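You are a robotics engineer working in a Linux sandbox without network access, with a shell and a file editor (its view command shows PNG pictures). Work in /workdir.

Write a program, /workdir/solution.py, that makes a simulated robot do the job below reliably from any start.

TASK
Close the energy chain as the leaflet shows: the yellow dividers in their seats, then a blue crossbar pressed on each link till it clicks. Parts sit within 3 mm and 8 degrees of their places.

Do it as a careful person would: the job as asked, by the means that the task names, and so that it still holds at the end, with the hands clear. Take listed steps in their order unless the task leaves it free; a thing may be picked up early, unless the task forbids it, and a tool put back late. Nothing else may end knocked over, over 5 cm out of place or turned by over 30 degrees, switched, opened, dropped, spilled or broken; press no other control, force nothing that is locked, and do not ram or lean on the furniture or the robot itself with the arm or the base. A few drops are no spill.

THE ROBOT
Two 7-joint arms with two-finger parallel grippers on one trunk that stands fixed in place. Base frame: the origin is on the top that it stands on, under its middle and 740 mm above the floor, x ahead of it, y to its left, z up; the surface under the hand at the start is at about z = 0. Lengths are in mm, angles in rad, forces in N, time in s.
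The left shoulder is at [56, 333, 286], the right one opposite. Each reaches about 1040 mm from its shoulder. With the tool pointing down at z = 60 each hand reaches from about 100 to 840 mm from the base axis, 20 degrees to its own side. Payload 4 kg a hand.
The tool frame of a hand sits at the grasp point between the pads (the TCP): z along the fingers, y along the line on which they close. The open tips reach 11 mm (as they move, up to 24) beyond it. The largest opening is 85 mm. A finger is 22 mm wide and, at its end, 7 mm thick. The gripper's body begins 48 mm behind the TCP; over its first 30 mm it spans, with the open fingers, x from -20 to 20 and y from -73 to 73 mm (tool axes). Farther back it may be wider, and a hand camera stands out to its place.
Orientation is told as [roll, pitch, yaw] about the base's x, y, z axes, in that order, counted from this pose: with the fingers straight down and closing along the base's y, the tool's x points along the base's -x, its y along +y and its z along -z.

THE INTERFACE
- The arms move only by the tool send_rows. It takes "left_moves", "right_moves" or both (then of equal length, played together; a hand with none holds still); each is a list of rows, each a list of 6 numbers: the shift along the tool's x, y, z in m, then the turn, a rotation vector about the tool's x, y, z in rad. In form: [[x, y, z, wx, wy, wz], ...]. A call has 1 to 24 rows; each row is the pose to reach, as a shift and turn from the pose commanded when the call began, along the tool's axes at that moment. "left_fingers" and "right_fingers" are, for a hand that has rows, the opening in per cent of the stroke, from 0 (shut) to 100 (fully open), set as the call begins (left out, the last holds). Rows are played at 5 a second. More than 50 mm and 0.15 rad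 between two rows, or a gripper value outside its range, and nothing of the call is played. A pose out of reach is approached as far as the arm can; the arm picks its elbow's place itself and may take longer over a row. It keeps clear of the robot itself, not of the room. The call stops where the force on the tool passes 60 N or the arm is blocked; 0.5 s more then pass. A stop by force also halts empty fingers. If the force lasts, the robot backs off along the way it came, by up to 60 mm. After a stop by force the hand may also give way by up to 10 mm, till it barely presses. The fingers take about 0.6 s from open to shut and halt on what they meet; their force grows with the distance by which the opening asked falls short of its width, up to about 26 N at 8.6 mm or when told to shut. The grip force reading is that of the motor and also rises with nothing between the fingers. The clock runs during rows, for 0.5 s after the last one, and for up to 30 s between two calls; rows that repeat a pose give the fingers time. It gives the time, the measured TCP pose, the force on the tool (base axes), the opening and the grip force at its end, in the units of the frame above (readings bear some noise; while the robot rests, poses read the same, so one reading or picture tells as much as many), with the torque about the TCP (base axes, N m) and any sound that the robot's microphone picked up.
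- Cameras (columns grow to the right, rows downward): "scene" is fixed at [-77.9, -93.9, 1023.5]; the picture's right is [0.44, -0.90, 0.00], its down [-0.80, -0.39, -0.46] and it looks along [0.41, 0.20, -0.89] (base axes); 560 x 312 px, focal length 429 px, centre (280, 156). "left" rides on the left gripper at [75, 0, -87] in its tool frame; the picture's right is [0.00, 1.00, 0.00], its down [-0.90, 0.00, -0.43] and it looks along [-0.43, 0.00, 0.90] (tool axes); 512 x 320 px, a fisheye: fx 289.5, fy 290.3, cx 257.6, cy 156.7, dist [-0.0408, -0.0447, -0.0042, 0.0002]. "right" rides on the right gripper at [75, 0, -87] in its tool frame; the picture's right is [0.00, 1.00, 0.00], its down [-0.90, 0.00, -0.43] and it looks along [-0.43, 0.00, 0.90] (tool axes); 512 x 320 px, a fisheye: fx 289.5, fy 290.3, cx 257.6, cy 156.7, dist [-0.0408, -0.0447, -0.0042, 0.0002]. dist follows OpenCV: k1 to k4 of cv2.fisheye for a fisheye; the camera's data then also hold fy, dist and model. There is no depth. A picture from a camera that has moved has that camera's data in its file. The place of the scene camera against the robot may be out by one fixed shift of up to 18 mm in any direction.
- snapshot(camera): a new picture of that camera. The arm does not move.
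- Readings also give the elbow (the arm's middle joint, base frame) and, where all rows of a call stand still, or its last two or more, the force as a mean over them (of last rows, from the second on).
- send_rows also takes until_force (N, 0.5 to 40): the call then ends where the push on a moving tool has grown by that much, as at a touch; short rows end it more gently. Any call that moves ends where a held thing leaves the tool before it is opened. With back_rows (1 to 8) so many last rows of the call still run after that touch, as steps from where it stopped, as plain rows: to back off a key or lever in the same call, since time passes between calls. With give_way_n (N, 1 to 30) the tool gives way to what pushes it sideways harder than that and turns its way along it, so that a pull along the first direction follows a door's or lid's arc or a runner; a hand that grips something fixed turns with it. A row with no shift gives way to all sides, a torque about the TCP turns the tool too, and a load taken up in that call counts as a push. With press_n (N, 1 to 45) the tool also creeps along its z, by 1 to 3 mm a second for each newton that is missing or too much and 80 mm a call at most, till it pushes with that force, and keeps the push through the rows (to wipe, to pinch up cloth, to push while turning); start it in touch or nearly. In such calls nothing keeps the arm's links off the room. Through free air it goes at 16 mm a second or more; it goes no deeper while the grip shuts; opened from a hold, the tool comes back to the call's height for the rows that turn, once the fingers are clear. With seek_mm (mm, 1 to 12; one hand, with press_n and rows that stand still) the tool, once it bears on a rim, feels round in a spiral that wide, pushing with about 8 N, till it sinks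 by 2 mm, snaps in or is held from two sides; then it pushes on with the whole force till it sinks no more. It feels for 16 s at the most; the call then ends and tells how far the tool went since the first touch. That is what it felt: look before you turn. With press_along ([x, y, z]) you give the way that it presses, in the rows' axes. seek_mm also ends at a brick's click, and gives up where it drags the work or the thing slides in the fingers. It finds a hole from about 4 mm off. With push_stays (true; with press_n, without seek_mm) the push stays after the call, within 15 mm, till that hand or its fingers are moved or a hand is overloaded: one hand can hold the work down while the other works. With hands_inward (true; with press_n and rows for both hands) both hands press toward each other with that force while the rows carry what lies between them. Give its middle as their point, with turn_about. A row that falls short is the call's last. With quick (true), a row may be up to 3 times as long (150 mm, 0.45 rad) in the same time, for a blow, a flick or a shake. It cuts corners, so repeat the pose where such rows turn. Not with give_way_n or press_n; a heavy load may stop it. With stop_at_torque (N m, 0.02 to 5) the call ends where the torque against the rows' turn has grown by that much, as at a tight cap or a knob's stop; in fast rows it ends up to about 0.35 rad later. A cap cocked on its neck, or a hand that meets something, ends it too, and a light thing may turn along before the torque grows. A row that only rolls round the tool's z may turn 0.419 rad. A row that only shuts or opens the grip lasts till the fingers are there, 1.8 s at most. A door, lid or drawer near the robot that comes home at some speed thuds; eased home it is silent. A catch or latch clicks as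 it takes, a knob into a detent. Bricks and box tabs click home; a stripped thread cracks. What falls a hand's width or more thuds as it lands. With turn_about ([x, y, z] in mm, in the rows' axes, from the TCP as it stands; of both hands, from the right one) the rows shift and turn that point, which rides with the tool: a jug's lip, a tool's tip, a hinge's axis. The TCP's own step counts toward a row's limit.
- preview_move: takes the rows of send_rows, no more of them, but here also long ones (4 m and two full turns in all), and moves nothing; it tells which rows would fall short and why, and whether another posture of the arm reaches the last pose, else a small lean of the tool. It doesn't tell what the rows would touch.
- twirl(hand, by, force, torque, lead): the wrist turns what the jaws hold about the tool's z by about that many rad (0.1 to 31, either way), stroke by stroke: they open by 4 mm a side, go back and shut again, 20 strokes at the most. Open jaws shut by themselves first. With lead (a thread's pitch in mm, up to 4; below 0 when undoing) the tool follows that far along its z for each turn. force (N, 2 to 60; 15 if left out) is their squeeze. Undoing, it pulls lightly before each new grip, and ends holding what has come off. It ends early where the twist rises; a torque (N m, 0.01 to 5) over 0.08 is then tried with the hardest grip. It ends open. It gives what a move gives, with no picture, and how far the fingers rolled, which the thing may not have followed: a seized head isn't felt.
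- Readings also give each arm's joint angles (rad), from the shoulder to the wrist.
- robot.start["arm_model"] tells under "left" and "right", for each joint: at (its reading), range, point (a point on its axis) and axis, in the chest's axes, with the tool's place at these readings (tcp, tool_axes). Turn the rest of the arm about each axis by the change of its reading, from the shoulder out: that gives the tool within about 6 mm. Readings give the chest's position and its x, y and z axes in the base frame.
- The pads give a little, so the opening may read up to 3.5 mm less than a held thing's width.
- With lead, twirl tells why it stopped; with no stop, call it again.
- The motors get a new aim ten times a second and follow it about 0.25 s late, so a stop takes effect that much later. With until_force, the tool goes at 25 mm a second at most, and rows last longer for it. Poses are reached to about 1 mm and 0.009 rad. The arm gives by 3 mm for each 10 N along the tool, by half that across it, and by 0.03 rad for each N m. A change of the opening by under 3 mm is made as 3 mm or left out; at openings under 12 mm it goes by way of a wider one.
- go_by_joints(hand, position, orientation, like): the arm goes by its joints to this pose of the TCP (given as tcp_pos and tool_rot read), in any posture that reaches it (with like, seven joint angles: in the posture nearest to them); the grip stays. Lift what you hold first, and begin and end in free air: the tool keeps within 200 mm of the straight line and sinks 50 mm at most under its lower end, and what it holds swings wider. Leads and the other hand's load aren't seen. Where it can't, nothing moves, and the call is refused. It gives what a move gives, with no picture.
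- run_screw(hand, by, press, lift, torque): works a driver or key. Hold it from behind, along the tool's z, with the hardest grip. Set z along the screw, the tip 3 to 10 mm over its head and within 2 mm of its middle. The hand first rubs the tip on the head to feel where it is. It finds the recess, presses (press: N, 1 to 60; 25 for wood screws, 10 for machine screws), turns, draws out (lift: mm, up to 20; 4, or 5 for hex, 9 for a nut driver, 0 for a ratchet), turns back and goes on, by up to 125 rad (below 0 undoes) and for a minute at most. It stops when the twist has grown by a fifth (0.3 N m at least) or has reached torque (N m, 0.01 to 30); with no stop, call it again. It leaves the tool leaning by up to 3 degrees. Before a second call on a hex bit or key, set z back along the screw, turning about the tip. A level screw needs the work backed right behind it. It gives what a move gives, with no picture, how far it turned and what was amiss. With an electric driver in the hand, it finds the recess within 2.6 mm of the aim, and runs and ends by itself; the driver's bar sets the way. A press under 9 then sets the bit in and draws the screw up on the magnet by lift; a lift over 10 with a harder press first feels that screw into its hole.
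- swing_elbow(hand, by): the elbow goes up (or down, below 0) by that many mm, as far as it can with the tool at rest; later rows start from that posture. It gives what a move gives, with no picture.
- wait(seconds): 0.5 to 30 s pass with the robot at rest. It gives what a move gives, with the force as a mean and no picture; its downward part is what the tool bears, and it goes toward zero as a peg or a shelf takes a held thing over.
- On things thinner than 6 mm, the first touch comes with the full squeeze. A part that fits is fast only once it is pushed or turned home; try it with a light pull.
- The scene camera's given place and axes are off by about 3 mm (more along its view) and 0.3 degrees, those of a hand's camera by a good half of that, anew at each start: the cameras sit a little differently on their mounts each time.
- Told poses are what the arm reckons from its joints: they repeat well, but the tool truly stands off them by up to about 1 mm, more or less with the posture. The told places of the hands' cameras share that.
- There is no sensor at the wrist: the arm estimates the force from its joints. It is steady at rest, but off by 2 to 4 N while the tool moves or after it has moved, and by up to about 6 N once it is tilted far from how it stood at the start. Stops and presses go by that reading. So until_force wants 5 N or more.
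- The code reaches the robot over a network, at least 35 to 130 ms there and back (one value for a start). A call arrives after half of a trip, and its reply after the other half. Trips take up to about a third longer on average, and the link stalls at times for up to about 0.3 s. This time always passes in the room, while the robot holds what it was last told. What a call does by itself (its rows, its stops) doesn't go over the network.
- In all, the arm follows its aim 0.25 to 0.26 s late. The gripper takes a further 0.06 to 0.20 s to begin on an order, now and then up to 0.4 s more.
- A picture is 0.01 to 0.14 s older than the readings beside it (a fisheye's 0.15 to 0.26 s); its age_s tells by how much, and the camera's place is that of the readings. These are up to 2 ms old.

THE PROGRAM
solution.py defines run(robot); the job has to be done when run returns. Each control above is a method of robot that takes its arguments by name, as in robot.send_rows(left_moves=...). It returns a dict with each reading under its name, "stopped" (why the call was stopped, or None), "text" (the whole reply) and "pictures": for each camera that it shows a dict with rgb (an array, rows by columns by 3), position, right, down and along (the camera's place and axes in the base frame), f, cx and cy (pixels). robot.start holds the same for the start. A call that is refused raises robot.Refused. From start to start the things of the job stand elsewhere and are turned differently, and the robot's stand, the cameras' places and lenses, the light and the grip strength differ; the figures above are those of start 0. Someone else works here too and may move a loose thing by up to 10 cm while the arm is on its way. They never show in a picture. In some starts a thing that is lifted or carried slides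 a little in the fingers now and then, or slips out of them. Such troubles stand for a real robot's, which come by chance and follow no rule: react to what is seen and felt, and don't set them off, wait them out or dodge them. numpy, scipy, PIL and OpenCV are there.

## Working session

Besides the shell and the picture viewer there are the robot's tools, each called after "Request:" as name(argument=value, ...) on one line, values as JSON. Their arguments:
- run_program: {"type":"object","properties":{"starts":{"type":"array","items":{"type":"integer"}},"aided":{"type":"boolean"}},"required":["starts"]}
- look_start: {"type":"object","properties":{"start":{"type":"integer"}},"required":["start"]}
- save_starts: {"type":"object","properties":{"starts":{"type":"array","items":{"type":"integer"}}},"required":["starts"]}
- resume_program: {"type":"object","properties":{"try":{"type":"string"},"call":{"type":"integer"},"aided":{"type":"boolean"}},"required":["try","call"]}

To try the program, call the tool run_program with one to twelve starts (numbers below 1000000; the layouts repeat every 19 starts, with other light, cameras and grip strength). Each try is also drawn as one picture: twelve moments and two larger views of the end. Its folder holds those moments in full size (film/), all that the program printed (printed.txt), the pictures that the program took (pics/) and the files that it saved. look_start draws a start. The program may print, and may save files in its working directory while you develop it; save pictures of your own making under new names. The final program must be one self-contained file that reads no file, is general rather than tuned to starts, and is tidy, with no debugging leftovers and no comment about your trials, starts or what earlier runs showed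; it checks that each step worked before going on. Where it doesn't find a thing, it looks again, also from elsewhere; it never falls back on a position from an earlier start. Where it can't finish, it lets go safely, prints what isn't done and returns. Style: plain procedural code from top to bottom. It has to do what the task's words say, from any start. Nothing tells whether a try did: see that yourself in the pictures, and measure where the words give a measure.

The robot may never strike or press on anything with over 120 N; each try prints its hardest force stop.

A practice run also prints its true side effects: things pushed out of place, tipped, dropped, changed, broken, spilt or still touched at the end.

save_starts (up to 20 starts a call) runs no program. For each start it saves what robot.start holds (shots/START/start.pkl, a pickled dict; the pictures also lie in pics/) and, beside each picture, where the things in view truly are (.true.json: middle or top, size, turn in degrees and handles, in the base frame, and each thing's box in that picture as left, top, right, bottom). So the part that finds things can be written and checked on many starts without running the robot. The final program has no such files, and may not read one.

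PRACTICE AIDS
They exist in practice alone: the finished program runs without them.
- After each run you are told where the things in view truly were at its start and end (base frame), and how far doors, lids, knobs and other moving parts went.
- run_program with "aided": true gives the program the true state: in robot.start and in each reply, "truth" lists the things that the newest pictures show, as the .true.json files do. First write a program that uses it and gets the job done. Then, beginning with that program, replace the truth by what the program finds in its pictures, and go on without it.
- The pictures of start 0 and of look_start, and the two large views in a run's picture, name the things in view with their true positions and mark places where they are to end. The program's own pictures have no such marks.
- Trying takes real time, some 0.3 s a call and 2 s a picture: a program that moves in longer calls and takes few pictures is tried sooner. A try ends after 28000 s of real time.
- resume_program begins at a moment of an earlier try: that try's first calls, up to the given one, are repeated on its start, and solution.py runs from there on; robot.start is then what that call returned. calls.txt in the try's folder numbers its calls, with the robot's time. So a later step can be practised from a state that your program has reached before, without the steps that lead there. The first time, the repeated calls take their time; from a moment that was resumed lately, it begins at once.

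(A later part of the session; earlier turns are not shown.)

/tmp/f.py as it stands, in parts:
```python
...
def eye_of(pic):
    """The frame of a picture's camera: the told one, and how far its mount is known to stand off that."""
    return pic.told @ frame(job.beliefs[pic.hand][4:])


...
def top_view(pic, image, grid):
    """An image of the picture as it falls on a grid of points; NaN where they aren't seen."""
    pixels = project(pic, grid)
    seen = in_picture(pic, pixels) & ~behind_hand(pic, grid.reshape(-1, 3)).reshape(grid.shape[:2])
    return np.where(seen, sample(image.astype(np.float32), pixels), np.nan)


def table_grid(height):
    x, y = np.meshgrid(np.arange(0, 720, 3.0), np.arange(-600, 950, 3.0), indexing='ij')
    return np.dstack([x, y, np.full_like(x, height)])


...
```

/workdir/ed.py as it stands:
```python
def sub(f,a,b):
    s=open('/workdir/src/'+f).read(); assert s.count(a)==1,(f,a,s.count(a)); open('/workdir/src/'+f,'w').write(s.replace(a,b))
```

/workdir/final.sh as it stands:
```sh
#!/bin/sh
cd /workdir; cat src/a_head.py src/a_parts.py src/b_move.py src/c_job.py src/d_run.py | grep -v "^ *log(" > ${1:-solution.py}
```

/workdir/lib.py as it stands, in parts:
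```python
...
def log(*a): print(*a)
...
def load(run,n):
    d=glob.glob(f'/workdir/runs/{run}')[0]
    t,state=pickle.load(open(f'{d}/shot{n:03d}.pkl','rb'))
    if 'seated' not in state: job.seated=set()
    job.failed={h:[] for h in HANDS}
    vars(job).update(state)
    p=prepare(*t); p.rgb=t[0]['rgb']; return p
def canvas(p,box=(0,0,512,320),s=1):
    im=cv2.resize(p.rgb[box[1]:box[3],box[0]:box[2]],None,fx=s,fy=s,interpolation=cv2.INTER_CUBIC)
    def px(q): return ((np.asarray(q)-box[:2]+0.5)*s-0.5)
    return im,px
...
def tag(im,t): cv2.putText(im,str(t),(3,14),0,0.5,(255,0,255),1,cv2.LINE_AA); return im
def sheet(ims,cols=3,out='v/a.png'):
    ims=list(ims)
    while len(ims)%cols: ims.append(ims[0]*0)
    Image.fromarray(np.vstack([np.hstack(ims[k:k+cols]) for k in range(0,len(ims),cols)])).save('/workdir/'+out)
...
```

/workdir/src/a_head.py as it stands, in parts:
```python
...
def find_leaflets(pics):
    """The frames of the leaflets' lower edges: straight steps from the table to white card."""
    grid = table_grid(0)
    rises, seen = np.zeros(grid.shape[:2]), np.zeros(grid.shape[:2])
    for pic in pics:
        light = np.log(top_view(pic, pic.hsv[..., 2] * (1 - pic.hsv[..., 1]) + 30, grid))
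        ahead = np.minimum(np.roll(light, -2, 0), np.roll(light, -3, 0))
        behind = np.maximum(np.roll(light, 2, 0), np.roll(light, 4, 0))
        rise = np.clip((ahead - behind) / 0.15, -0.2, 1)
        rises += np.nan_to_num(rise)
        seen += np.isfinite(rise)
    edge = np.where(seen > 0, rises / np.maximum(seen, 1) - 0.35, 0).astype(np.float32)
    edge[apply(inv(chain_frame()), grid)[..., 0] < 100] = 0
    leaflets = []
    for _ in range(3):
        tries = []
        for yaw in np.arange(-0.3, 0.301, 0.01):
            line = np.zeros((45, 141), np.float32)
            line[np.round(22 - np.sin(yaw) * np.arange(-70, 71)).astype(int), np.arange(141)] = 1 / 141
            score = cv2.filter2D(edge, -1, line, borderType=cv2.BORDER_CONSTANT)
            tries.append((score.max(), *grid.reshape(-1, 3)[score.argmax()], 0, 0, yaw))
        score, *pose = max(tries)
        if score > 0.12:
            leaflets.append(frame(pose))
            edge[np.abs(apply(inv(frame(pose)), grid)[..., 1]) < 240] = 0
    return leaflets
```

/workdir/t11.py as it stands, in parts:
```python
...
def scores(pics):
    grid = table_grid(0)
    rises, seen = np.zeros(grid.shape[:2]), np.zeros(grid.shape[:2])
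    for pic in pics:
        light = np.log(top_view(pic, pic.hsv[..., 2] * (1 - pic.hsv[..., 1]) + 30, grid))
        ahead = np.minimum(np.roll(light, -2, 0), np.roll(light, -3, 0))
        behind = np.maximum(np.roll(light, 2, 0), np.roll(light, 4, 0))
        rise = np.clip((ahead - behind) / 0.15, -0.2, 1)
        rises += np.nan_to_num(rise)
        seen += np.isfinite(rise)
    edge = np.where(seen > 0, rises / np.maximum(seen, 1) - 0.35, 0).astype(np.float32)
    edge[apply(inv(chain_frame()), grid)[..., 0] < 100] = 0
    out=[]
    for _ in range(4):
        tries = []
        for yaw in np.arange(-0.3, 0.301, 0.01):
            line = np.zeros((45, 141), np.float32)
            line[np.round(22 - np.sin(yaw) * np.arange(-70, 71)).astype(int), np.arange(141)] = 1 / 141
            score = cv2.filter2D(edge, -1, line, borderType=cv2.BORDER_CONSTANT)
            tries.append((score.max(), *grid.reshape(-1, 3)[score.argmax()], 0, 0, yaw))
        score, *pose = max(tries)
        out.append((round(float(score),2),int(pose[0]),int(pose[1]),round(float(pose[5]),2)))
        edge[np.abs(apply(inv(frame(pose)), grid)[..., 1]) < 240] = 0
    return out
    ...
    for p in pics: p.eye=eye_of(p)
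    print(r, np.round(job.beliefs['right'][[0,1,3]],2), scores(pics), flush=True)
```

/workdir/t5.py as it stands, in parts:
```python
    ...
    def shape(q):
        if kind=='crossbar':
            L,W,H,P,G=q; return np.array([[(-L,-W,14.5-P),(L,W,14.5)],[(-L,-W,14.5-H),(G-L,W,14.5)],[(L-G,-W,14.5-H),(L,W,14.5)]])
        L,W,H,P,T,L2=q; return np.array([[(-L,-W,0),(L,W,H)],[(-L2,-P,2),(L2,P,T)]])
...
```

View /workdir/v/b.png

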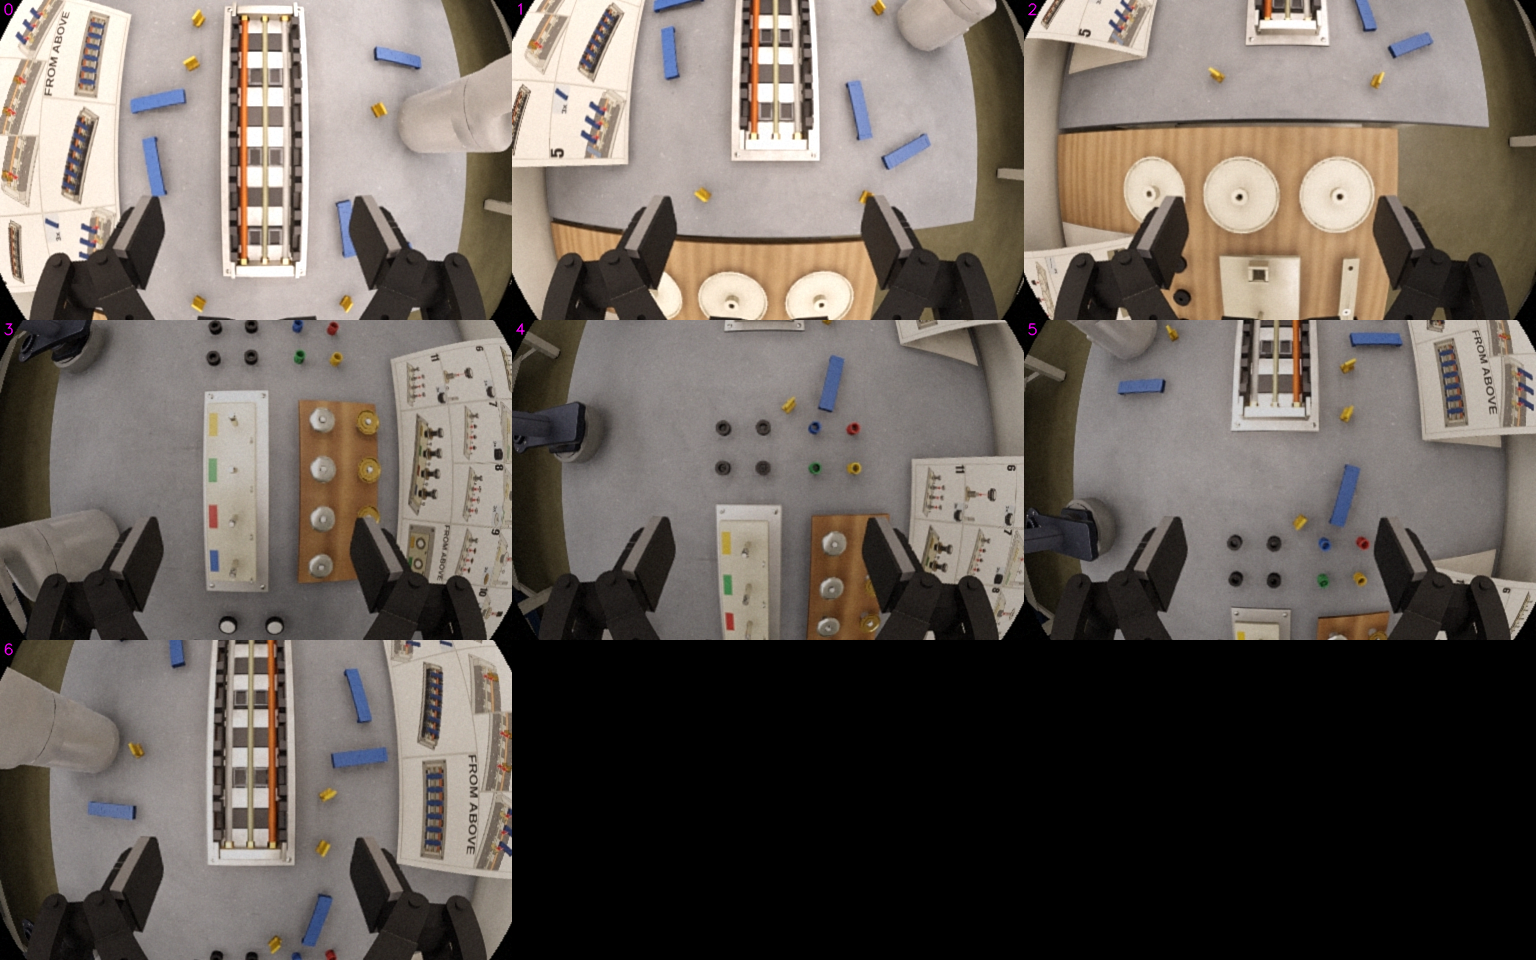

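View /workdir/v/a.png

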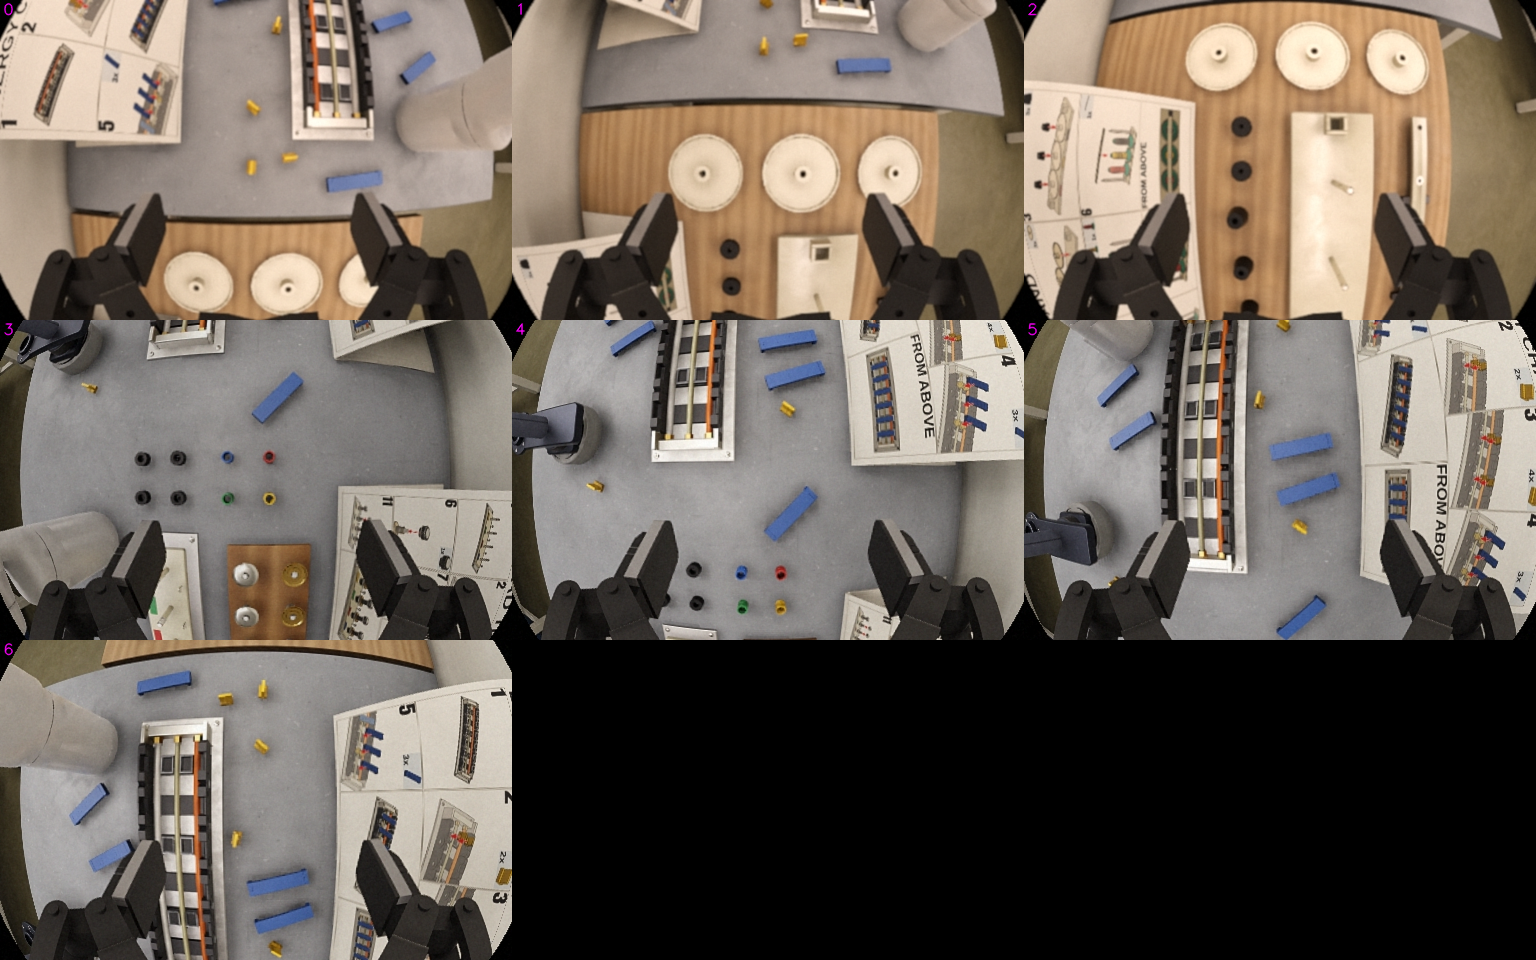

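```bash
cd /workdir && sed -i 's/\[\.\.\., 1\]) < 240\] = 0/[..., 1]) < 240] = -0.35/' t11.py && python3 t11.py 013 015 016 017 018
```

```text
013_start10 [307.89 104.89   0.  ] [(0.64, 531, 120, 0.0), (0.28, 549, 801, 0.02), (0.22, 717, -270, -0.01), (0.0, 9, -561, 0.29)]
013_start11 [310.27 253.61   0.  ] [(0.64, 531, 255, 0.0), (0.22, 540, -354, 0.02), (0.09, 651, 948, -0.23), (0.0, 0, 813, 0.27)]
013_start12 [260.68 155.64   0.  ] [(0.64, 477, 51, 0.05), (0.45, 702, 513, 0.0), (0.25, 375, 948, 0.0), (0.2, 387, -537, -0.02)]
013_start6 [310.09 105.19  -0.  ] [(0.64, 534, 105, 0.02), (0.3, 552, 801, -0.01), (0.2, 717, -282, -0.01), (0.03, 717, 501, -0.03)]
013_start7 [310.51 454.81  -0.  ] [(0.64, 534, 453, -0.02), (0.52, 540, -153, 0.01), (0.18, 717, 900, 0.0), (0.05, 717, 177, -0.05)]
013_start8 [211.01 154.15   0.  ] [(0.62, 432, 150, 0.02), (0.41, 444, 852, 0.02), (0.36, 438, -456, 0.03), (0.12, 645, 570, 0.07)]
015_start13 [209.26 104.59   0.  ] [(0.63, 432, 105, 0.02), (0.48, 441, 804, 0.01), (0.31, 660, -342, 0.03), (0.09, 645, 525, 0.03)]
015_start14 [310.92 157.93   0.  ] [(0.63, 528, 189, 0.05), (0.24, 717, -195, 0.03), (0.22, 555, 852, 0.0), (0.02, 717, 489, 0.03)]
016_start15 [259.22 107.54  -0.  ] [(0.63, 483, 108, -0.02), (0.32, 453, 822, -0.05), (0.28, 717, -348, 0.02), (0.25, 717, 354, 0.11)]
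016_start16 [308.37 153.65   0.  ] [(0.63, 537, 156, 0.0), (0.3, 429, 888, -0.03), (0.2, 444, -345, -0.04), (0.0, 3, 636, 0.27)]
017_start17 [309.05 153.88  -0.  ] [(0.64, 519, 135, 0.02), (0.24, 429, 936, -0.02), (0.15, 717, 570, -0.02), (0.15, 717, -213, 0.04)]
017_start18 [310.36 156.89  -0.  ] [(0.3, 540, 159, 0.0), (0.22, 558, 852, -0.04), (0.11, 441, -408, -0.06), (0.0, 0, 627, 0.25)]
018_start19 [307.83 104.18   0.  ] [(0.63, 531, 105, 0.0), (0.29, 549, 801, 0.0), (0.24, 717, -285, -0.01), (0.0, 18, -594, 0.28)]
018_start20 [309.71 155.46  -0.  ] [(0.63, 519, 180, 0.03), (0.24, 432, 912, -0.03), (0.24, 717, -198, 0.03), (0.04, 717, 576, -0.03)]
018_start21 [310.45 256.11   0.  ] [(0.62, 498, 213, 0.08), (0.22, 537, -351, -0.01), (0.15, 426, 948, 0.0), (0.0, 717, 552, -0.05)]
018_start22 [259.1  105.27  -0.  ] [(0.64, 480, 117, 0.0), (0.34, 450, 822, -0.04), (0.31, 714, -333, 0.06), (0.22, 717, 360, 0.13)]
018_start23 [311.95 355.98  -0.  ] [(0.63, 537, 351, -0.01), (0.38, 543, -249, 0.02), (0.1, 483, 948, -0.09), (0.01, 717, 654, -0.07)]
018_start24 [258.78 107.64   0.  ] [(0.63, 480, 108, 0.0), (0.35, 375, 828, 0.0), (0.28, 714, -342, 0.06), (0.24, 717, 351, 0.13)]
018_start25 [310.27 104.28  -0.  ] [(0.64, 531, 105, 0.0), (0.3, 552, 804, -0.05), (0.21, 441, -471, -0.05), (0.08, 717, 498, -0.03)]
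018_start26 [308.32 456.66  -0.  ] [(0.64, 534, 453, -0.01), (0.53, 537, -150, 0.0), (0.2, 717, 903, 0.0), (0.05, 717, 180, -0.05)]
018_start27 [211.7  154.57   0.  ] [(0.63, 432, 153, 0.02), (0.42, 441, 852, 0.01), (0.36, 441, -456, 0.05), (0.11, 654, 450, 0.09)]
018_start28 [260.18 157.75   0.  ] [(0.64, 480, 75, -0.04), (0.43, 705, 519, -0.01), (0.19, 453, -528, 0.08), (0.14, 384, 948, -0.05)]
018_start29 [308.75 102.99  -0.  ] [(0.64, 534, 120, -0.02), (0.29, 552, 807, -0.05), (0.23, 717, -276, -0.01), (0.03, 717, 408, 0.03)]
018_start30 [310.16 255.2   -0.  ] [(0.64, 531, 255, 0.0), (0.23, 540, -351, 0.0), (0.16, 717, 669, -0.02), (0.0, 0, 933, -0.16)]
```

```bash
cd /workdir && cat > t12.py <<'E'
from lib import *
ims=[]
for r in sys.argv[1:]:
    pics=[load(r,n) for n in range(7)]; load(r,7)
    for p in pics: p.eye=eye_of(p)
    grid = table_grid(0)
    rises, seen = np.zeros(grid.shape[:2]), np.zeros(grid.shape[:2])
    tv=[]
    for pic in pics:
        light = np.log(top_view(pic, pic.hsv[..., 2] * (1 - pic.hsv[..., 1]) + 30, grid))
        tv.append(np.dstack([top_view(pic,pic.rgb[...,c],grid) for c in range(3)]))
        ahead = np.minimum(np.roll(light, -2, 0), np.roll(light, -3, 0))
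        behind = np.maximum(np.roll(light, 2, 0), np.roll(light, 4, 0))
        rise = np.clip((ahead - behind) / 0.15, -0.2, 1)
        rises += np.nan_to_num(rise)
        seen += np.isfinite(rise)
    edge = np.where(seen > 0, rises / np.maximum(seen, 1) - 0.35, 0).astype(np.float32)
    a=np.nan_to_num(np.nanmedian(tv,0)).astype(np.uint8)
    b=np.repeat(np.clip((edge+0.55)*210,0,255).astype(np.uint8)[...,None],3,2)
    ims+= [tag(np.ascontiguousarray(a[::-1,::-1]),r), np.ascontiguousarray(b[::-1,::-1])]
sheet(ims,2)
E
python3 t12.py 016_start16 018_start25 018_start28 017_start18
```

```text
(no output)
```

View /workdir/v/a.png

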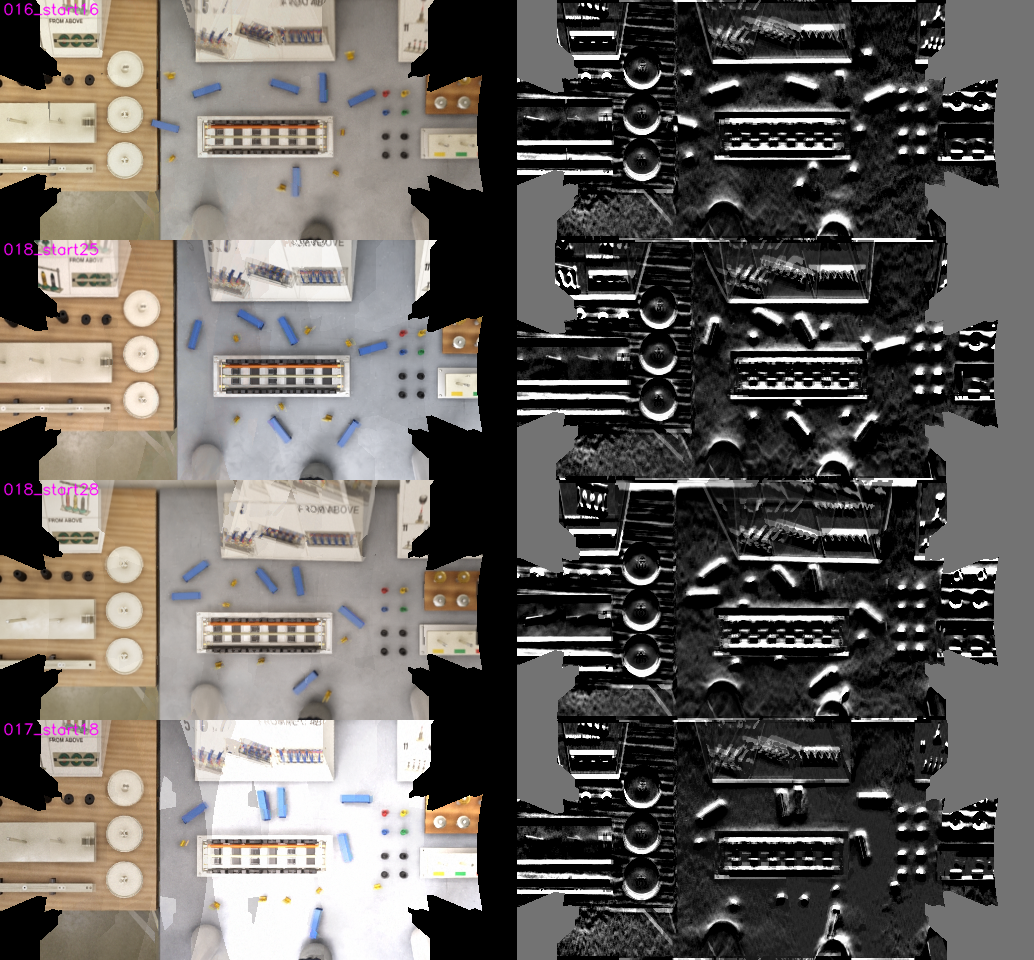

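```bash
cd /workdir && sed -i 's/behind = np.maximum(np.roll(light, 2, 0), np.roll(light, 4, 0))/behind = np.max([np.roll(light, cells, 0) for cells in (2, 4, 12)], 0)/' t11.py t12.py && python3 t11.py 010 013 015 016 017 018
```

```text
010_start1 [305.02 157.58   0.  ] [(0.63, 516, 183, 0.05), (0.24, 717, -195, 0.03), (0.19, 558, 858, -0.09), (0.0, 0, 630, 0.11)]
010_start2 [308.89 255.49  -0.  ] [(0.53, 498, 210, 0.11), (0.22, 717, 537, 0.02), (0.19, 540, -354, 0.0), (0.04, 654, 948, -0.23)]
010_start3 [258.84 107.7    0.  ] [(0.63, 483, 117, 0.0), (0.27, 507, 801, -0.05), (0.25, 717, -333, 0.02), (0.19, 717, 339, 0.11)]
010_start4 [309.46 355.56  -0.  ] [(0.61, 537, 354, 0.02), (0.36, 540, -249, 0.0), (0.22, 717, 810, 0.0), (0.0, 6, -597, 0.29)]
010_start5 [261.37 107.8    0.  ] [(0.63, 483, 108, 0.0), (0.26, 717, -282, -0.01), (0.26, 504, 801, 0.02), (0.21, 717, 339, 0.09)]
010_start7 [310.77 454.65  -0.  ] [(0.61, 534, 450, 0.02), (0.52, 540, -153, 0.0), (0.17, 717, 906, 0.0), (0.05, 717, 123, 0.05)]
010_start8 [211.15 154.09  -0.  ] [(0.55, 435, 156, 0.02), (0.4, 444, 852, 0.01), (0.36, 435, -459, 0.02), (0.1, 651, 558, 0.05)]
010_start9 [259.93 157.52   0.  ] [(0.63, 480, 72, -0.01), (0.35, 708, 516, 0.01), (0.17, 471, -555, 0.15), (0.09, 453, 939, -0.03)]
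013_start10 [307.89 104.89   0.  ] [(0.62, 534, 120, 0.02), (0.27, 555, 804, -0.06), (0.22, 714, -327, -0.02), (0.0, 6, -597, 0.3)]
013_start11 [310.27 253.61   0.  ] [(0.61, 534, 255, 0.02), (0.22, 540, -354, 0.0), (0.08, 639, 948, -0.13), (0.0, 0, 708, 0.06)]
013_start12 [260.68 155.64   0.  ] [(0.63, 477, 51, 0.05), (0.37, 705, 513, 0.02), (0.18, 465, -531, 0.12), (0.12, 453, 942, -0.03)]
013_start6 [310.09 105.19  -0.  ] [(0.63, 531, 108, 0.0), (0.28, 555, 804, -0.06), (0.2, 717, -282, -0.01), (0.02, 717, 501, -0.03)]
013_start7 [310.51 454.81  -0.  ] [(0.62, 534, 450, 0.02), (0.52, 540, -153, 0.0), (0.16, 717, 906, 0.0), (0.05, 717, 123, 0.05)]
013_start8 [211.01 154.15   0.  ] [(0.56, 435, 156, 0.02), (0.41, 444, 852, 0.01), (0.35, 435, -459, -0.01), (0.09, 654, 498, 0.05)]
015_start13 [209.26 104.59   0.  ] [(0.6, 432, 105, 0.02), (0.47, 444, 804, 0.0), (0.27, 438, -510, 0.04), (0.08, 651, 507, 0.05)]
015_start14 [310.92 157.93   0.  ] [(0.62, 531, 189, 0.05), (0.23, 717, -195, 0.03), (0.2, 540, 852, 0.08), (0.02, 717, 576, -0.03)]
016_start15 [259.22 107.54  -0.  ] [(0.6, 486, 108, 0.0), (0.28, 717, -342, 0.02), (0.26, 507, 804, -0.04), (0.22, 717, 339, 0.09)]
016_start16 [308.37 153.65   0.  ] [(0.61, 534, 156, 0.02), (0.21, 555, 852, -0.03), (0.18, 717, -198, 0.03), (0.0, 27, -564, 0.29)]
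017_start17 [309.05 153.88  -0.  ] [(0.61, 519, 138, 0.02), (0.2, 561, 855, -0.09), (0.15, 717, -210, 0.04), (0.09, 717, 390, 0.02)]
017_start18 [310.36 156.89  -0.  ] [(0.21, 555, 852, -0.02), (0.04, 429, -597, -0.04), (0.02, 717, -102, -0.03), (0.0, 213, 366, 0.0)]
018_start19 [307.83 104.18   0.  ] [(0.58, 534, 105, 0.02), (0.28, 549, 804, -0.03), (0.22, 717, -342, 0.02), (0.0, 0, 360, -0.29)]
018_start20 [309.71 155.46  -0.  ] [(0.62, 522, 180, 0.05), (0.25, 717, -198, 0.03), (0.21, 558, 852, -0.03), (0.01, 717, 558, -0.03)]
018_start21 [310.45 256.11   0.  ] [(0.54, 501, 216, 0.09), (0.21, 540, -351, 0.0), (0.06, 651, 948, -0.19), (0.0, 0, 627, 0.16)]
018_start22 [259.1  105.27  -0.  ] [(0.63, 483, 114, 0.0), (0.28, 714, -336, 0.02), (0.26, 504, 801, 0.0), (0.21, 717, 351, 0.11)]
018_start23 [311.95 355.98  -0.  ] [(0.6, 540, 351, 0.02), (0.37, 540, -249, -0.01), (0.09, 480, 948, -0.07), (0.0, 18, -597, 0.2)]
018_start24 [258.78 107.64   0.  ] [(0.63, 480, 108, 0.0), (0.27, 717, -342, 0.03), (0.26, 504, 798, 0.0), (0.22, 717, 348, 0.11)]
018_start25 [310.27 104.28  -0.  ] [(0.64, 531, 105, 0.0), (0.28, 549, 804, -0.03), (0.21, 714, -285, -0.03), (0.08, 717, 498, -0.03)]
018_start26 [308.32 456.66  -0.  ] [(0.63, 534, 453, 0.02), (0.52, 537, -150, 0.0), (0.19, 717, 909, 0.0), (0.05, 717, 186, -0.05)]
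018_start27 [211.7  154.57   0.  ] [(0.6, 432, 153, 0.02), (0.42, 441, 852, 0.01), (0.36, 441, -456, 0.05), (0.11, 657, 432, 0.05)]
018_start28 [260.18 157.75   0.  ] [(0.63, 480, 72, -0.01), (0.38, 711, 432, 0.06), (0.17, 456, -531, 0.08), (0.17, 453, 930, -0.03)]
018_start29 [308.75 102.99  -0.  ] [(0.62, 534, 120, 0.02), (0.28, 549, 804, -0.03), (0.18, 717, -165, -0.03), (0.02, 717, 510, -0.03)]
018_start30 [310.16 255.2   -0.  ] [(0.63, 534, 255, 0.02), (0.21, 543, -354, 0.02), (0.15, 717, 669, -0.02), (0.0, 3, 942, -0.27)]
```

```bash
cd /workdir && python3 - <<'E'
import re
for f in ('t11.py','t12.py'):
    s=open(f).read()
    s=s.replace("behind = np.max([np.roll(light, cells, 0) for cells in (2, 4, 12)], 0)","behind = np.maximum(np.roll(light, 2, 0), np.roll(light, 4, 0))")
    s=s.replace("rise = np.clip((ahead - behind) / 0.15, -0.2, 1)\n","rise = np.clip((ahead - behind) / 0.15, -0.2, 1) * ~(np.roll(light, 12, 0) > behind + 0.3)\n        rise[behind > np.log(275)] = np.nan\n")
    open(f,'w').write(s)
E
python3 t11.py 010 011 012 013 014 015 016 017 018
```

```text
010_start1 [305.02 157.58   0.  ] [(0.63, 516, 180, 0.05), (0.24, 717, -195, 0.03), (0.2, 552, 855, -0.02), (0.0, 432, -600, -0.01)]
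010_start2 [308.89 255.49  -0.  ] [(0.61, 495, 213, 0.09), (0.22, 540, -354, 0.02), (0.22, 717, 537, 0.02), (0.04, 654, 948, -0.23)]
010_start3 [258.84 107.7    0.  ] [(0.63, 480, 117, 0.0), (0.29, 711, -333, 0.05), (0.27, 504, 798, 0.0), (0.21, 717, 339, 0.13)]
010_start4 [309.46 355.56  -0.  ] [(0.63, 534, 354, 0.02), (0.38, 537, -249, -0.01), (0.22, 717, 810, 0.0), (0.0, 12, -573, 0.21)]
010_start5 [261.37 107.8    0.  ] [(0.63, 486, 108, 0.02), (0.27, 717, -279, -0.01), (0.26, 504, 801, 0.02), (0.25, 717, 354, 0.11)]
010_start7 [310.77 454.65  -0.  ] [(0.64, 537, 450, 0.0), (0.52, 540, -153, 0.0), (0.18, 717, 903, 0.0), (0.05, 717, 180, -0.05)]
010_start8 [211.15 154.09  -0.  ] [(0.62, 435, 150, 0.01), (0.41, 444, 852, 0.01), (0.36, 435, -459, 0.02), (0.13, 642, 600, 0.08)]
010_start9 [259.93 157.52   0.  ] [(0.64, 477, 72, -0.03), (0.49, 705, 516, -0.01), (0.18, 459, -525, 0.06), (0.08, 456, 948, -0.03)]
011_start3 [259.3  107.51   0.  ] [(0.63, 483, 117, -0.01), (0.28, 711, -336, 0.04), (0.27, 507, 804, -0.06), (0.22, 717, 342, 0.13)]
011_start4 [310.36 354.98  -0.  ] [(0.63, 534, 354, 0.0), (0.37, 537, -246, 0.0), (0.23, 717, 807, 0.0), (0.0, 3, -597, 0.15)]
011_start5 [260.77 107.79   0.  ] [(0.63, 486, 108, -0.02), (0.26, 717, 354, 0.11), (0.26, 717, -288, -0.01), (0.25, 504, 801, 0.02)]
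011_start9 [259.77 157.34   0.  ] [(0.64, 477, 72, -0.03), (0.49, 705, 516, -0.01), (0.18, 453, -525, 0.06), (0.09, 456, 945, -0.03)]
012_start0 [309.15 105.75  -0.  ] [(0.64, 534, 108, -0.02), (0.29, 552, 807, -0.05), (0.19, 717, -288, -0.01), (0.02, 717, 393, 0.03)]
012_start1 [305.69 157.63   0.  ] [(0.63, 516, 183, 0.03), (0.24, 717, -195, 0.03), (0.2, 552, 855, -0.02), (0.0, 18, -564, 0.27)]
013_start10 [307.89 104.89   0.  ] [(0.64, 531, 120, 0.0), (0.28, 549, 801, 0.02), (0.22, 717, -270, -0.01), (0.0, 18, -597, 0.24)]
013_start11 [310.27 253.61   0.  ] [(0.64, 531, 255, 0.0), (0.22, 540, -354, 0.02), (0.08, 633, 948, -0.07), (0.0, 3, 711, 0.21)]
013_start12 [260.68 155.64   0.  ] [(0.64, 477, 51, 0.05), (0.43, 702, 513, 0.0), (0.18, 465, -531, 0.12), (0.11, 453, 939, -0.03)]
013_start6 [310.09 105.19  -0.  ] [(0.64, 534, 105, 0.02), (0.3, 552, 801, -0.01), (0.2, 717, -282, -0.01), (0.03, 717, 507, -0.03)]
013_start7 [310.51 454.81  -0.  ] [(0.64, 534, 453, -0.02), (0.52, 540, -153, 0.01), (0.18, 717, 900, 0.0), (0.05, 717, 177, -0.05)]
013_start8 [211.01 154.15   0.  ] [(0.62, 432, 150, 0.02), (0.41, 444, 852, 0.02), (0.36, 438, -456, 0.03), (0.12, 645, 570, 0.07)]
014_start0 [309.18 105.93   0.  ] [(0.64, 531, 108, 0.0), (0.29, 552, 804, 0.0), (0.2, 714, -282, -0.03), (0.02, 717, 501, -0.03)]
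014_start1 [305.17 157.41   0.  ] [(0.63, 516, 180, 0.05), (0.24, 717, -195, 0.03), (0.2, 555, 858, -0.06), (0.0, 693, -582, -0.19)]
015_start13 [209.26 104.59   0.  ] [(0.63, 432, 105, 0.02), (0.48, 441, 804, 0.01), (0.29, 663, -342, 0.03), (0.09, 645, 525, 0.03)]
015_start14 [310.92 157.93   0.  ] [(0.63, 528, 189, 0.04), (0.24, 717, -195, 0.03), (0.22, 555, 852, 0.0), (0.02, 717, 486, 0.03)]
016_start15 [259.22 107.54  -0.  ] [(0.63, 483, 108, -0.02), (0.27, 717, -348, 0.02), (0.26, 507, 804, -0.04), (0.25, 717, 351, 0.11)]
016_start16 [308.37 153.65   0.  ] [(0.63, 537, 156, 0.0), (0.22, 555, 852, -0.03), (0.17, 717, -198, 0.03), (0.0, 0, -468, 0.26)]
017_start17 [309.05 153.88  -0.  ] [(0.64, 519, 135, 0.02), (0.21, 558, 855, -0.06), (0.15, 717, -213, 0.04), (0.1, 717, 582, -0.02)]
017_start18 [310.36 156.89  -0.  ] [(0.31, 534, 165, 0.02), (0.22, 558, 852, -0.04), (0.16, 717, -222, -0.01), (0.0, 6, -576, 0.1)]
018_start19 [307.83 104.18   0.  ] [(0.63, 531, 105, 0.0), (0.29, 549, 801, 0.0), (0.24, 717, -285, -0.01), (0.0, 9, -597, 0.2)]
018_start20 [309.71 155.46  -0.  ] [(0.63, 519, 180, 0.03), (0.24, 717, -198, 0.03), (0.23, 558, 852, -0.03), (0.02, 717, 477, 0.03)]
018_start21 [310.45 256.11   0.  ] [(0.62, 498, 213, 0.08), (0.22, 537, -351, -0.01), (0.13, 717, 534, 0.02), (0.06, 648, 948, -0.17)]
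018_start22 [259.1  105.27  -0.  ] [(0.64, 480, 117, 0.0), (0.31, 714, -333, 0.06), (0.26, 504, 801, -0.01), (0.23, 717, 348, 0.13)]
018_start23 [311.95 355.98  -0.  ] [(0.63, 537, 351, -0.01), (0.38, 543, -249, 0.02), (0.09, 480, 948, -0.05), (0.01, 717, 654, -0.07)]
018_start24 [258.78 107.64   0.  ] [(0.63, 480, 108, 0.0), (0.28, 717, -342, 0.04), (0.26, 492, 786, 0.07), (0.24, 717, 348, 0.13)]
018_start25 [310.27 104.28  -0.  ] [(0.64, 531, 105, 0.0), (0.3, 552, 804, -0.05), (0.21, 714, -285, -0.03), (0.1, 717, 498, -0.03)]
018_start26 [308.32 456.66  -0.  ] [(0.64, 534, 453, -0.01), (0.53, 537, -150, 0.0), (0.2, 717, 903, 0.0), (0.05, 717, 180, -0.05)]
018_start27 [211.7  154.57   0.  ] [(0.63, 432, 153, 0.02), (0.42, 441, 852, 0.01), (0.36, 441, -456, 0.05), (0.11, 654, 450, 0.09)]
018_start28 [260.18 157.75   0.  ] [(0.64, 480, 75, -0.04), (0.42, 705, 519, -0.01), (0.19, 453, -522, 0.08), (0.08, 453, 939, -0.03)]
018_start29 [308.75 102.99  -0.  ] [(0.64, 534, 120, -0.02), (0.29, 552, 807, -0.05), (0.23, 717, -276, -0.01), (0.03, 717, 408, 0.03)]
018_start30 [310.16 255.2   -0.  ] [(0.64, 531, 255, 0.0), (0.23, 540, -351, 0.0), (0.16, 717, 669, -0.02), (0.0, 0, 933, -0.19)]
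```

```bash
cd /workdir && python3 - <<'E'
from ed import sub
sub('a_head.py',"""        rise = np.clip((ahead - behind) / 0.15, -0.2, 1)
""","""        rise = np.clip((ahead - behind) / 0.15, -0.2, 1) * ~(np.roll(light, 12, 0) > behind + 0.3)
""")
sub('a_head.py',"[..., 1]) < 240] = 0","[..., 1]) < 240] = -0.35")
sub('a_head.py',"""    leaflets = []
    for _ in range(3):""","""    leaflets = []
    for _ in range(4):""")
E
cat ed.py; grep -n "0.35" src/a_head.py; python3 - <<'E'
exec(open('/workdir/t11.py').read().split('for d in sorted')[0])
r='017_start18'
pics=[load(r,n) for n in range(7)]; load(r,7)
for p in pics: p.eye=eye_of(p)
print(scores(pics[3:]), scores(pics[:3]))
sheet([tag(canvas(p)[0],n) for n,p in enumerate(pics)])
E
```

```text
def sub(f,a,b):
    s=open('/workdir/src/'+f).read(); assert s.count(a)==1,(f,a,s.count(a)); open('/workdir/src/'+f,'w').write(s.replace(a,b))
51:                     for x, z, r in CABLES for wide, high in ((1, 0.35), (0.76, 0.76), (0.35, 1))])
426:    edge = np.where(seen > 0, rises / np.maximum(seen, 1) - 0.35, 0).astype(np.float32)
439:            edge[np.abs(apply(inv(frame(pose)), grid)[..., 1]) < 240] = -0.35
[(0.25, 651, 192, -0.12), (0.18, 717, -210, -0.01), (0.02, 717, 636, 0.0), (0.0, 21, -564, 0.21)] [(0.37, 540, 153, 0.0), (0.22, 558, 852, -0.04), (0.0, 579, -441, -0.14), (0.0, 0, 615, 0.08)]
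```

View /workdir/v/a.png

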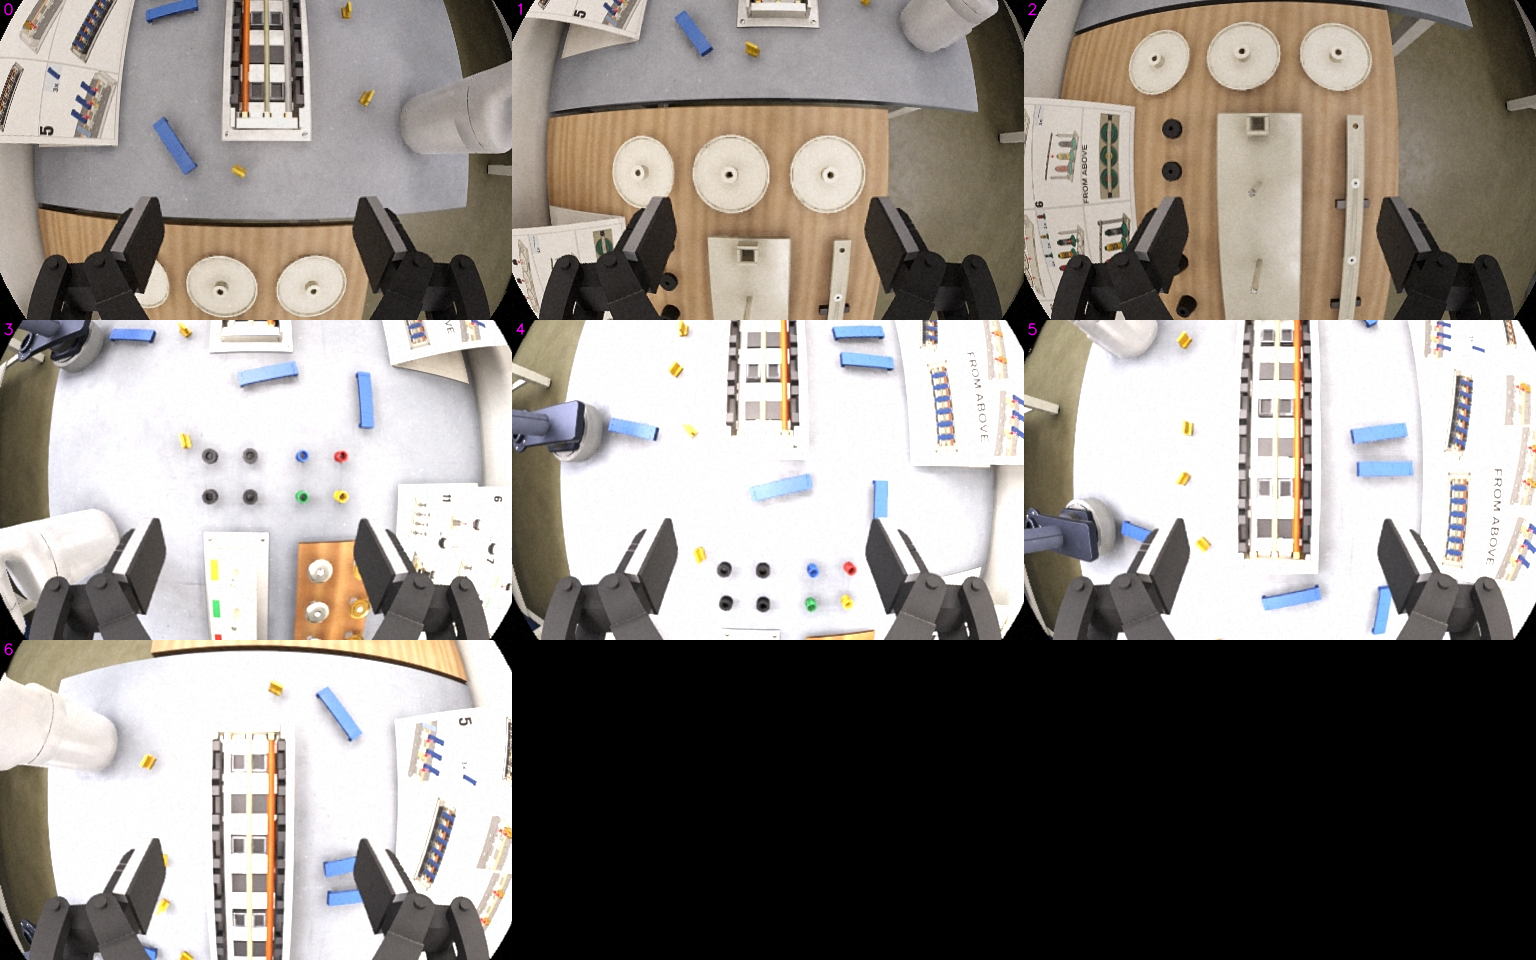

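```bash
cd /workdir && python3 - <<'E'
s=open('t11.py').read()
s=s.replace("        rise[behind > np.log(275)] = np.nan\n","")
s=s.replace("(ahead - behind) / 0.15, -0.2, 1)","(ahead - behind) / np.clip(0.6 * (np.nanpercentile(light, 99) - behind), 0.03, 0.15), -0.2, 1)")
s=s.replace("scores(pics), flush","scores(pics), '|', scores(pics[3:])[0], flush")
open('t11.py','w').write(s)
E
python3 t11.py 013 015 016 017 018
```

```text
013_start10 [307.89 104.89   0.  ] [(0.64, 531, 120, 0.0), (0.28, 549, 801, 0.02), (0.22, 717, -270, -0.01), (0.0, 3, -555, 0.13)] | (0.65, 531, 123, 0.0)
013_start11 [310.27 253.61   0.  ] [(0.64, 531, 255, 0.0), (0.22, 540, -354, 0.02), (0.09, 645, 948, -0.16), (0.0, 3, 780, 0.19)] | (0.65, 537, 261, -0.01)
013_start12 [260.68 155.64   0.  ] [(0.64, 477, 51, 0.05), (0.45, 702, 513, 0.0), (0.18, 465, -531, 0.12), (0.11, 453, 939, -0.03)] | (0.65, 480, 51, 0.03)
013_start6 [310.09 105.19  -0.  ] [(0.64, 534, 105, 0.02), (0.3, 552, 801, -0.01), (0.2, 717, -282, -0.01), (0.03, 717, 501, -0.03)] | (0.65, 537, 108, -0.01)
013_start7 [310.51 454.81  -0.  ] [(0.64, 534, 453, -0.02), (0.52, 540, -153, 0.01), (0.18, 717, 900, 0.0), (0.05, 717, 177, -0.05)] | (0.52, 540, -153, 0.01)
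013_start8 [211.01 154.15   0.  ] [(0.62, 432, 150, 0.02), (0.41, 444, 852, 0.02), (0.36, 438, -456, 0.03), (0.13, 645, 570, 0.07)] | (0.64, 432, 156, 0.02)
015_start13 [209.26 104.59   0.  ] [(0.63, 432, 105, 0.02), (0.48, 441, 804, 0.01), (0.29, 663, -342, 0.03), (0.09, 648, 450, 0.02)] | (0.64, 435, 108, 0.0)
015_start14 [310.92 157.93   0.  ] [(0.63, 528, 189, 0.04), (0.24, 717, -195, 0.03), (0.23, 561, 852, -0.02), (0.01, 717, 486, 0.03)] | (0.65, 528, 189, 0.05)
016_start15 [259.22 107.54  -0.  ] [(0.63, 483, 108, -0.02), (0.27, 717, -348, 0.02), (0.26, 507, 804, -0.04), (0.25, 717, 351, 0.11)] | (0.64, 486, 111, -0.01)
016_start16 [308.37 153.65   0.  ] [(0.63, 537, 156, 0.0), (0.23, 555, 852, -0.02), (0.17, 717, -198, 0.03), (0.0, 0, -567, 0.17)] | (0.64, 537, 156, 0.0)
017_start17 [309.05 153.88  -0.  ] [(0.64, 519, 135, 0.02), (0.21, 555, 852, -0.02), (0.15, 717, -213, 0.04), (0.11, 717, 582, -0.02)] | (0.64, 519, 138, 0.0)
017_start18 [310.36 156.89  -0.  ] [(0.6, 540, 162, 0.0), (0.23, 558, 852, -0.03), (0.18, 717, -195, 0.03), (0.0, 0, -594, 0.22)] | (0.61, 540, 162, 0.0)
018_start19 [307.83 104.18   0.  ] [(0.63, 531, 105, 0.0), (0.29, 549, 801, 0.0), (0.24, 717, -285, -0.01), (0.0, 18, -594, 0.26)] | (0.64, 531, 108, 0.0)
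018_start20 [309.71 155.46  -0.  ] [(0.63, 519, 180, 0.03), (0.24, 717, -198, 0.03), (0.23, 558, 852, -0.03), (0.02, 717, 477, 0.03)] | (0.64, 519, 180, 0.03)
018_start21 [310.45 256.11   0.  ] [(0.62, 498, 213, 0.08), (0.23, 537, -351, -0.01), (0.07, 717, 534, 0.02), (0.06, 660, 948, -0.25)] | (0.63, 495, 213, 0.09)
018_start22 [259.1  105.27  -0.  ] [(0.64, 480, 117, 0.0), (0.31, 714, -333, 0.06), (0.26, 504, 801, -0.01), (0.22, 717, 348, 0.13)] | (0.65, 480, 117, 0.0)
018_start23 [311.95 355.98  -0.  ] [(0.63, 537, 351, -0.01), (0.38, 543, -249, 0.02), (0.11, 480, 948, -0.05), (0.01, 717, 654, -0.07)] | (0.55, 537, 360, -0.01)
018_start24 [258.78 107.64   0.  ] [(0.63, 480, 108, 0.0), (0.28, 717, -342, 0.04), (0.26, 492, 786, 0.07), (0.24, 717, 348, 0.13)] | (0.65, 483, 111, -0.02)
018_start25 [310.27 104.28  -0.  ] [(0.64, 531, 105, 0.0), (0.3, 552, 804, -0.05), (0.21, 714, -285, -0.03), (0.08, 717, 498, -0.03)] | (0.65, 537, 108, -0.01)
018_start26 [308.32 456.66  -0.  ] [(0.64, 534, 453, -0.01), (0.53, 537, -150, 0.0), (0.2, 717, 903, 0.0), (0.05, 717, 180, -0.05)] | (0.53, 537, -150, 0.0)
018_start27 [211.7  154.57   0.  ] [(0.63, 432, 153, 0.02), (0.42, 441, 852, 0.01), (0.36, 441, -456, 0.05), (0.12, 648, 516, 0.03)] | (0.64, 432, 156, 0.02)
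018_start28 [260.18 157.75   0.  ] [(0.64, 480, 75, -0.04), (0.44, 705, 516, 0.0), (0.19, 453, -522, 0.08), (0.09, 453, 939, -0.03)] | (0.64, 480, 75, -0.04)
018_start29 [308.75 102.99  -0.  ] [(0.64, 534, 120, -0.02), (0.29, 552, 807, -0.05), (0.23, 717, -276, -0.01), (0.03, 717, 408, 0.03)] | (0.65, 534, 120, -0.02)
018_start30 [310.16 255.2   -0.  ] [(0.64, 531, 255, 0.0), (0.23, 525, -351, -0.08), (0.16, 717, 669, -0.02), (0.0, 717, 942, 0.05)] | (0.65, 537, 261, 0.0)
```

```bash
cd /workdir && python3 - <<'E'
from ed import sub
sub('a_head.py',"""        rise = np.clip((ahead - behind) / 0.15, -0.2, 1) * ~(np.roll(light, 12, 0) > behind + 0.3)
""","""        full_step = np.clip(0.6 * (np.nanpercentile(light, 99) - behind), 0.03, 0.15)      # less near white
        rise = np.clip((ahead - behind) / full_step, -0.2, 1) * ~(np.roll(light, 12, 0) > behind + 0.3)
""")
E
grep -n "shot 4[89]\]\|shot 50\]" runs/018_start29/log.txt; awk '/shot 48\]/,/shot 50\]/' runs/018_start29/log.txt | cut -c1-230 | head -50
```

```text
303:   [shot 48] right call 239 cpu 22.04
306:   [shot 49] right call 243 cpu 22.38
316:   [shot 50] right call 251 cpu 24.95
   [shot 48] right call 239 cpu 22.04
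   #241 send r t=324.1 n=20 {'fingers': 100} [217.5 126.6 110.4] [0.0, -0.16, -1.75] F [3.1 0.3 1.1] w 85.2 0.0  
   #242 send r t=328.3 n=18 {'fingers': 100} [190.7 192.6  85.5] [0.01, -0.3, 2.62] F [ 0.4 -1.  -0.3] w 85.2 0.0  
   [shot 49] right call 243 cpu 22.38
lying crossbar 1910 [133.56 247.24  11.98] [([136.39, 253.05,  -0.54,   0.04,  -0.  ,  -2.11]), 0.48, 1.0, 0.96]
grip crossbar [136.39 253.05  -0.54   0.04  -0.    -2.11] right [31.12 -0.05 -0.45  1.05] 0.0 (20., 35., 0.) 47.1
   preview right right hand would fall short: row 22, 23, 24 (row 22: the arm would meet the robot's body; short by 14.0 mm and 0.087 rad; no clear posture reaches the last pose from here; it does with the tool turned by [-0.07, 0
   preview right right hand would fall short: row 21, 22, 23, 24 (row 21: the arm would meet the robot's body; short by 14.0 mm and 0.087 rad; no clear posture reaches the last pose from here; it does with the tool turned by [-0.0
   preview right right hand would fall short: row 22, 23, 24 (row 22: the arm would meet the robot's body; short by 20.0 mm and 0.0 rad; no clear posture reaches the last pose from here; it does with the tool turned by [-0.07, 0.2
   preview right right hand would fall short: row 21, 22, 23, 24 (row 21: the arm would meet the other arm; short by 27.0 mm and 0.0 rad; no clear posture reaches the last pose from here; it does with the tool turned by [-0.07, 0.
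grip crossbar [136.39 253.05  -0.54   0.04  -0.    -2.11] right [30.07  0.05  0.6  -2.09] 0.0 (20., 35., 0.) 62.54
   #249 send r t=335.7 n=20 {'fingers': 41} [141.6 230.7 110.6] [0.05, 0.56, -2.16] F [ 1.  -3.4 -0.5] w 35.6 0.1  
   #250 send r t=338.0 n=4 {'fingers': 41} [126.6 243.1  74.7] [0.05, 0.6, -2.08] F [ 0.4 -3.5  0.8] w 35.6 0.2  
   [shot 50] right call 251 cpu 24.95
```

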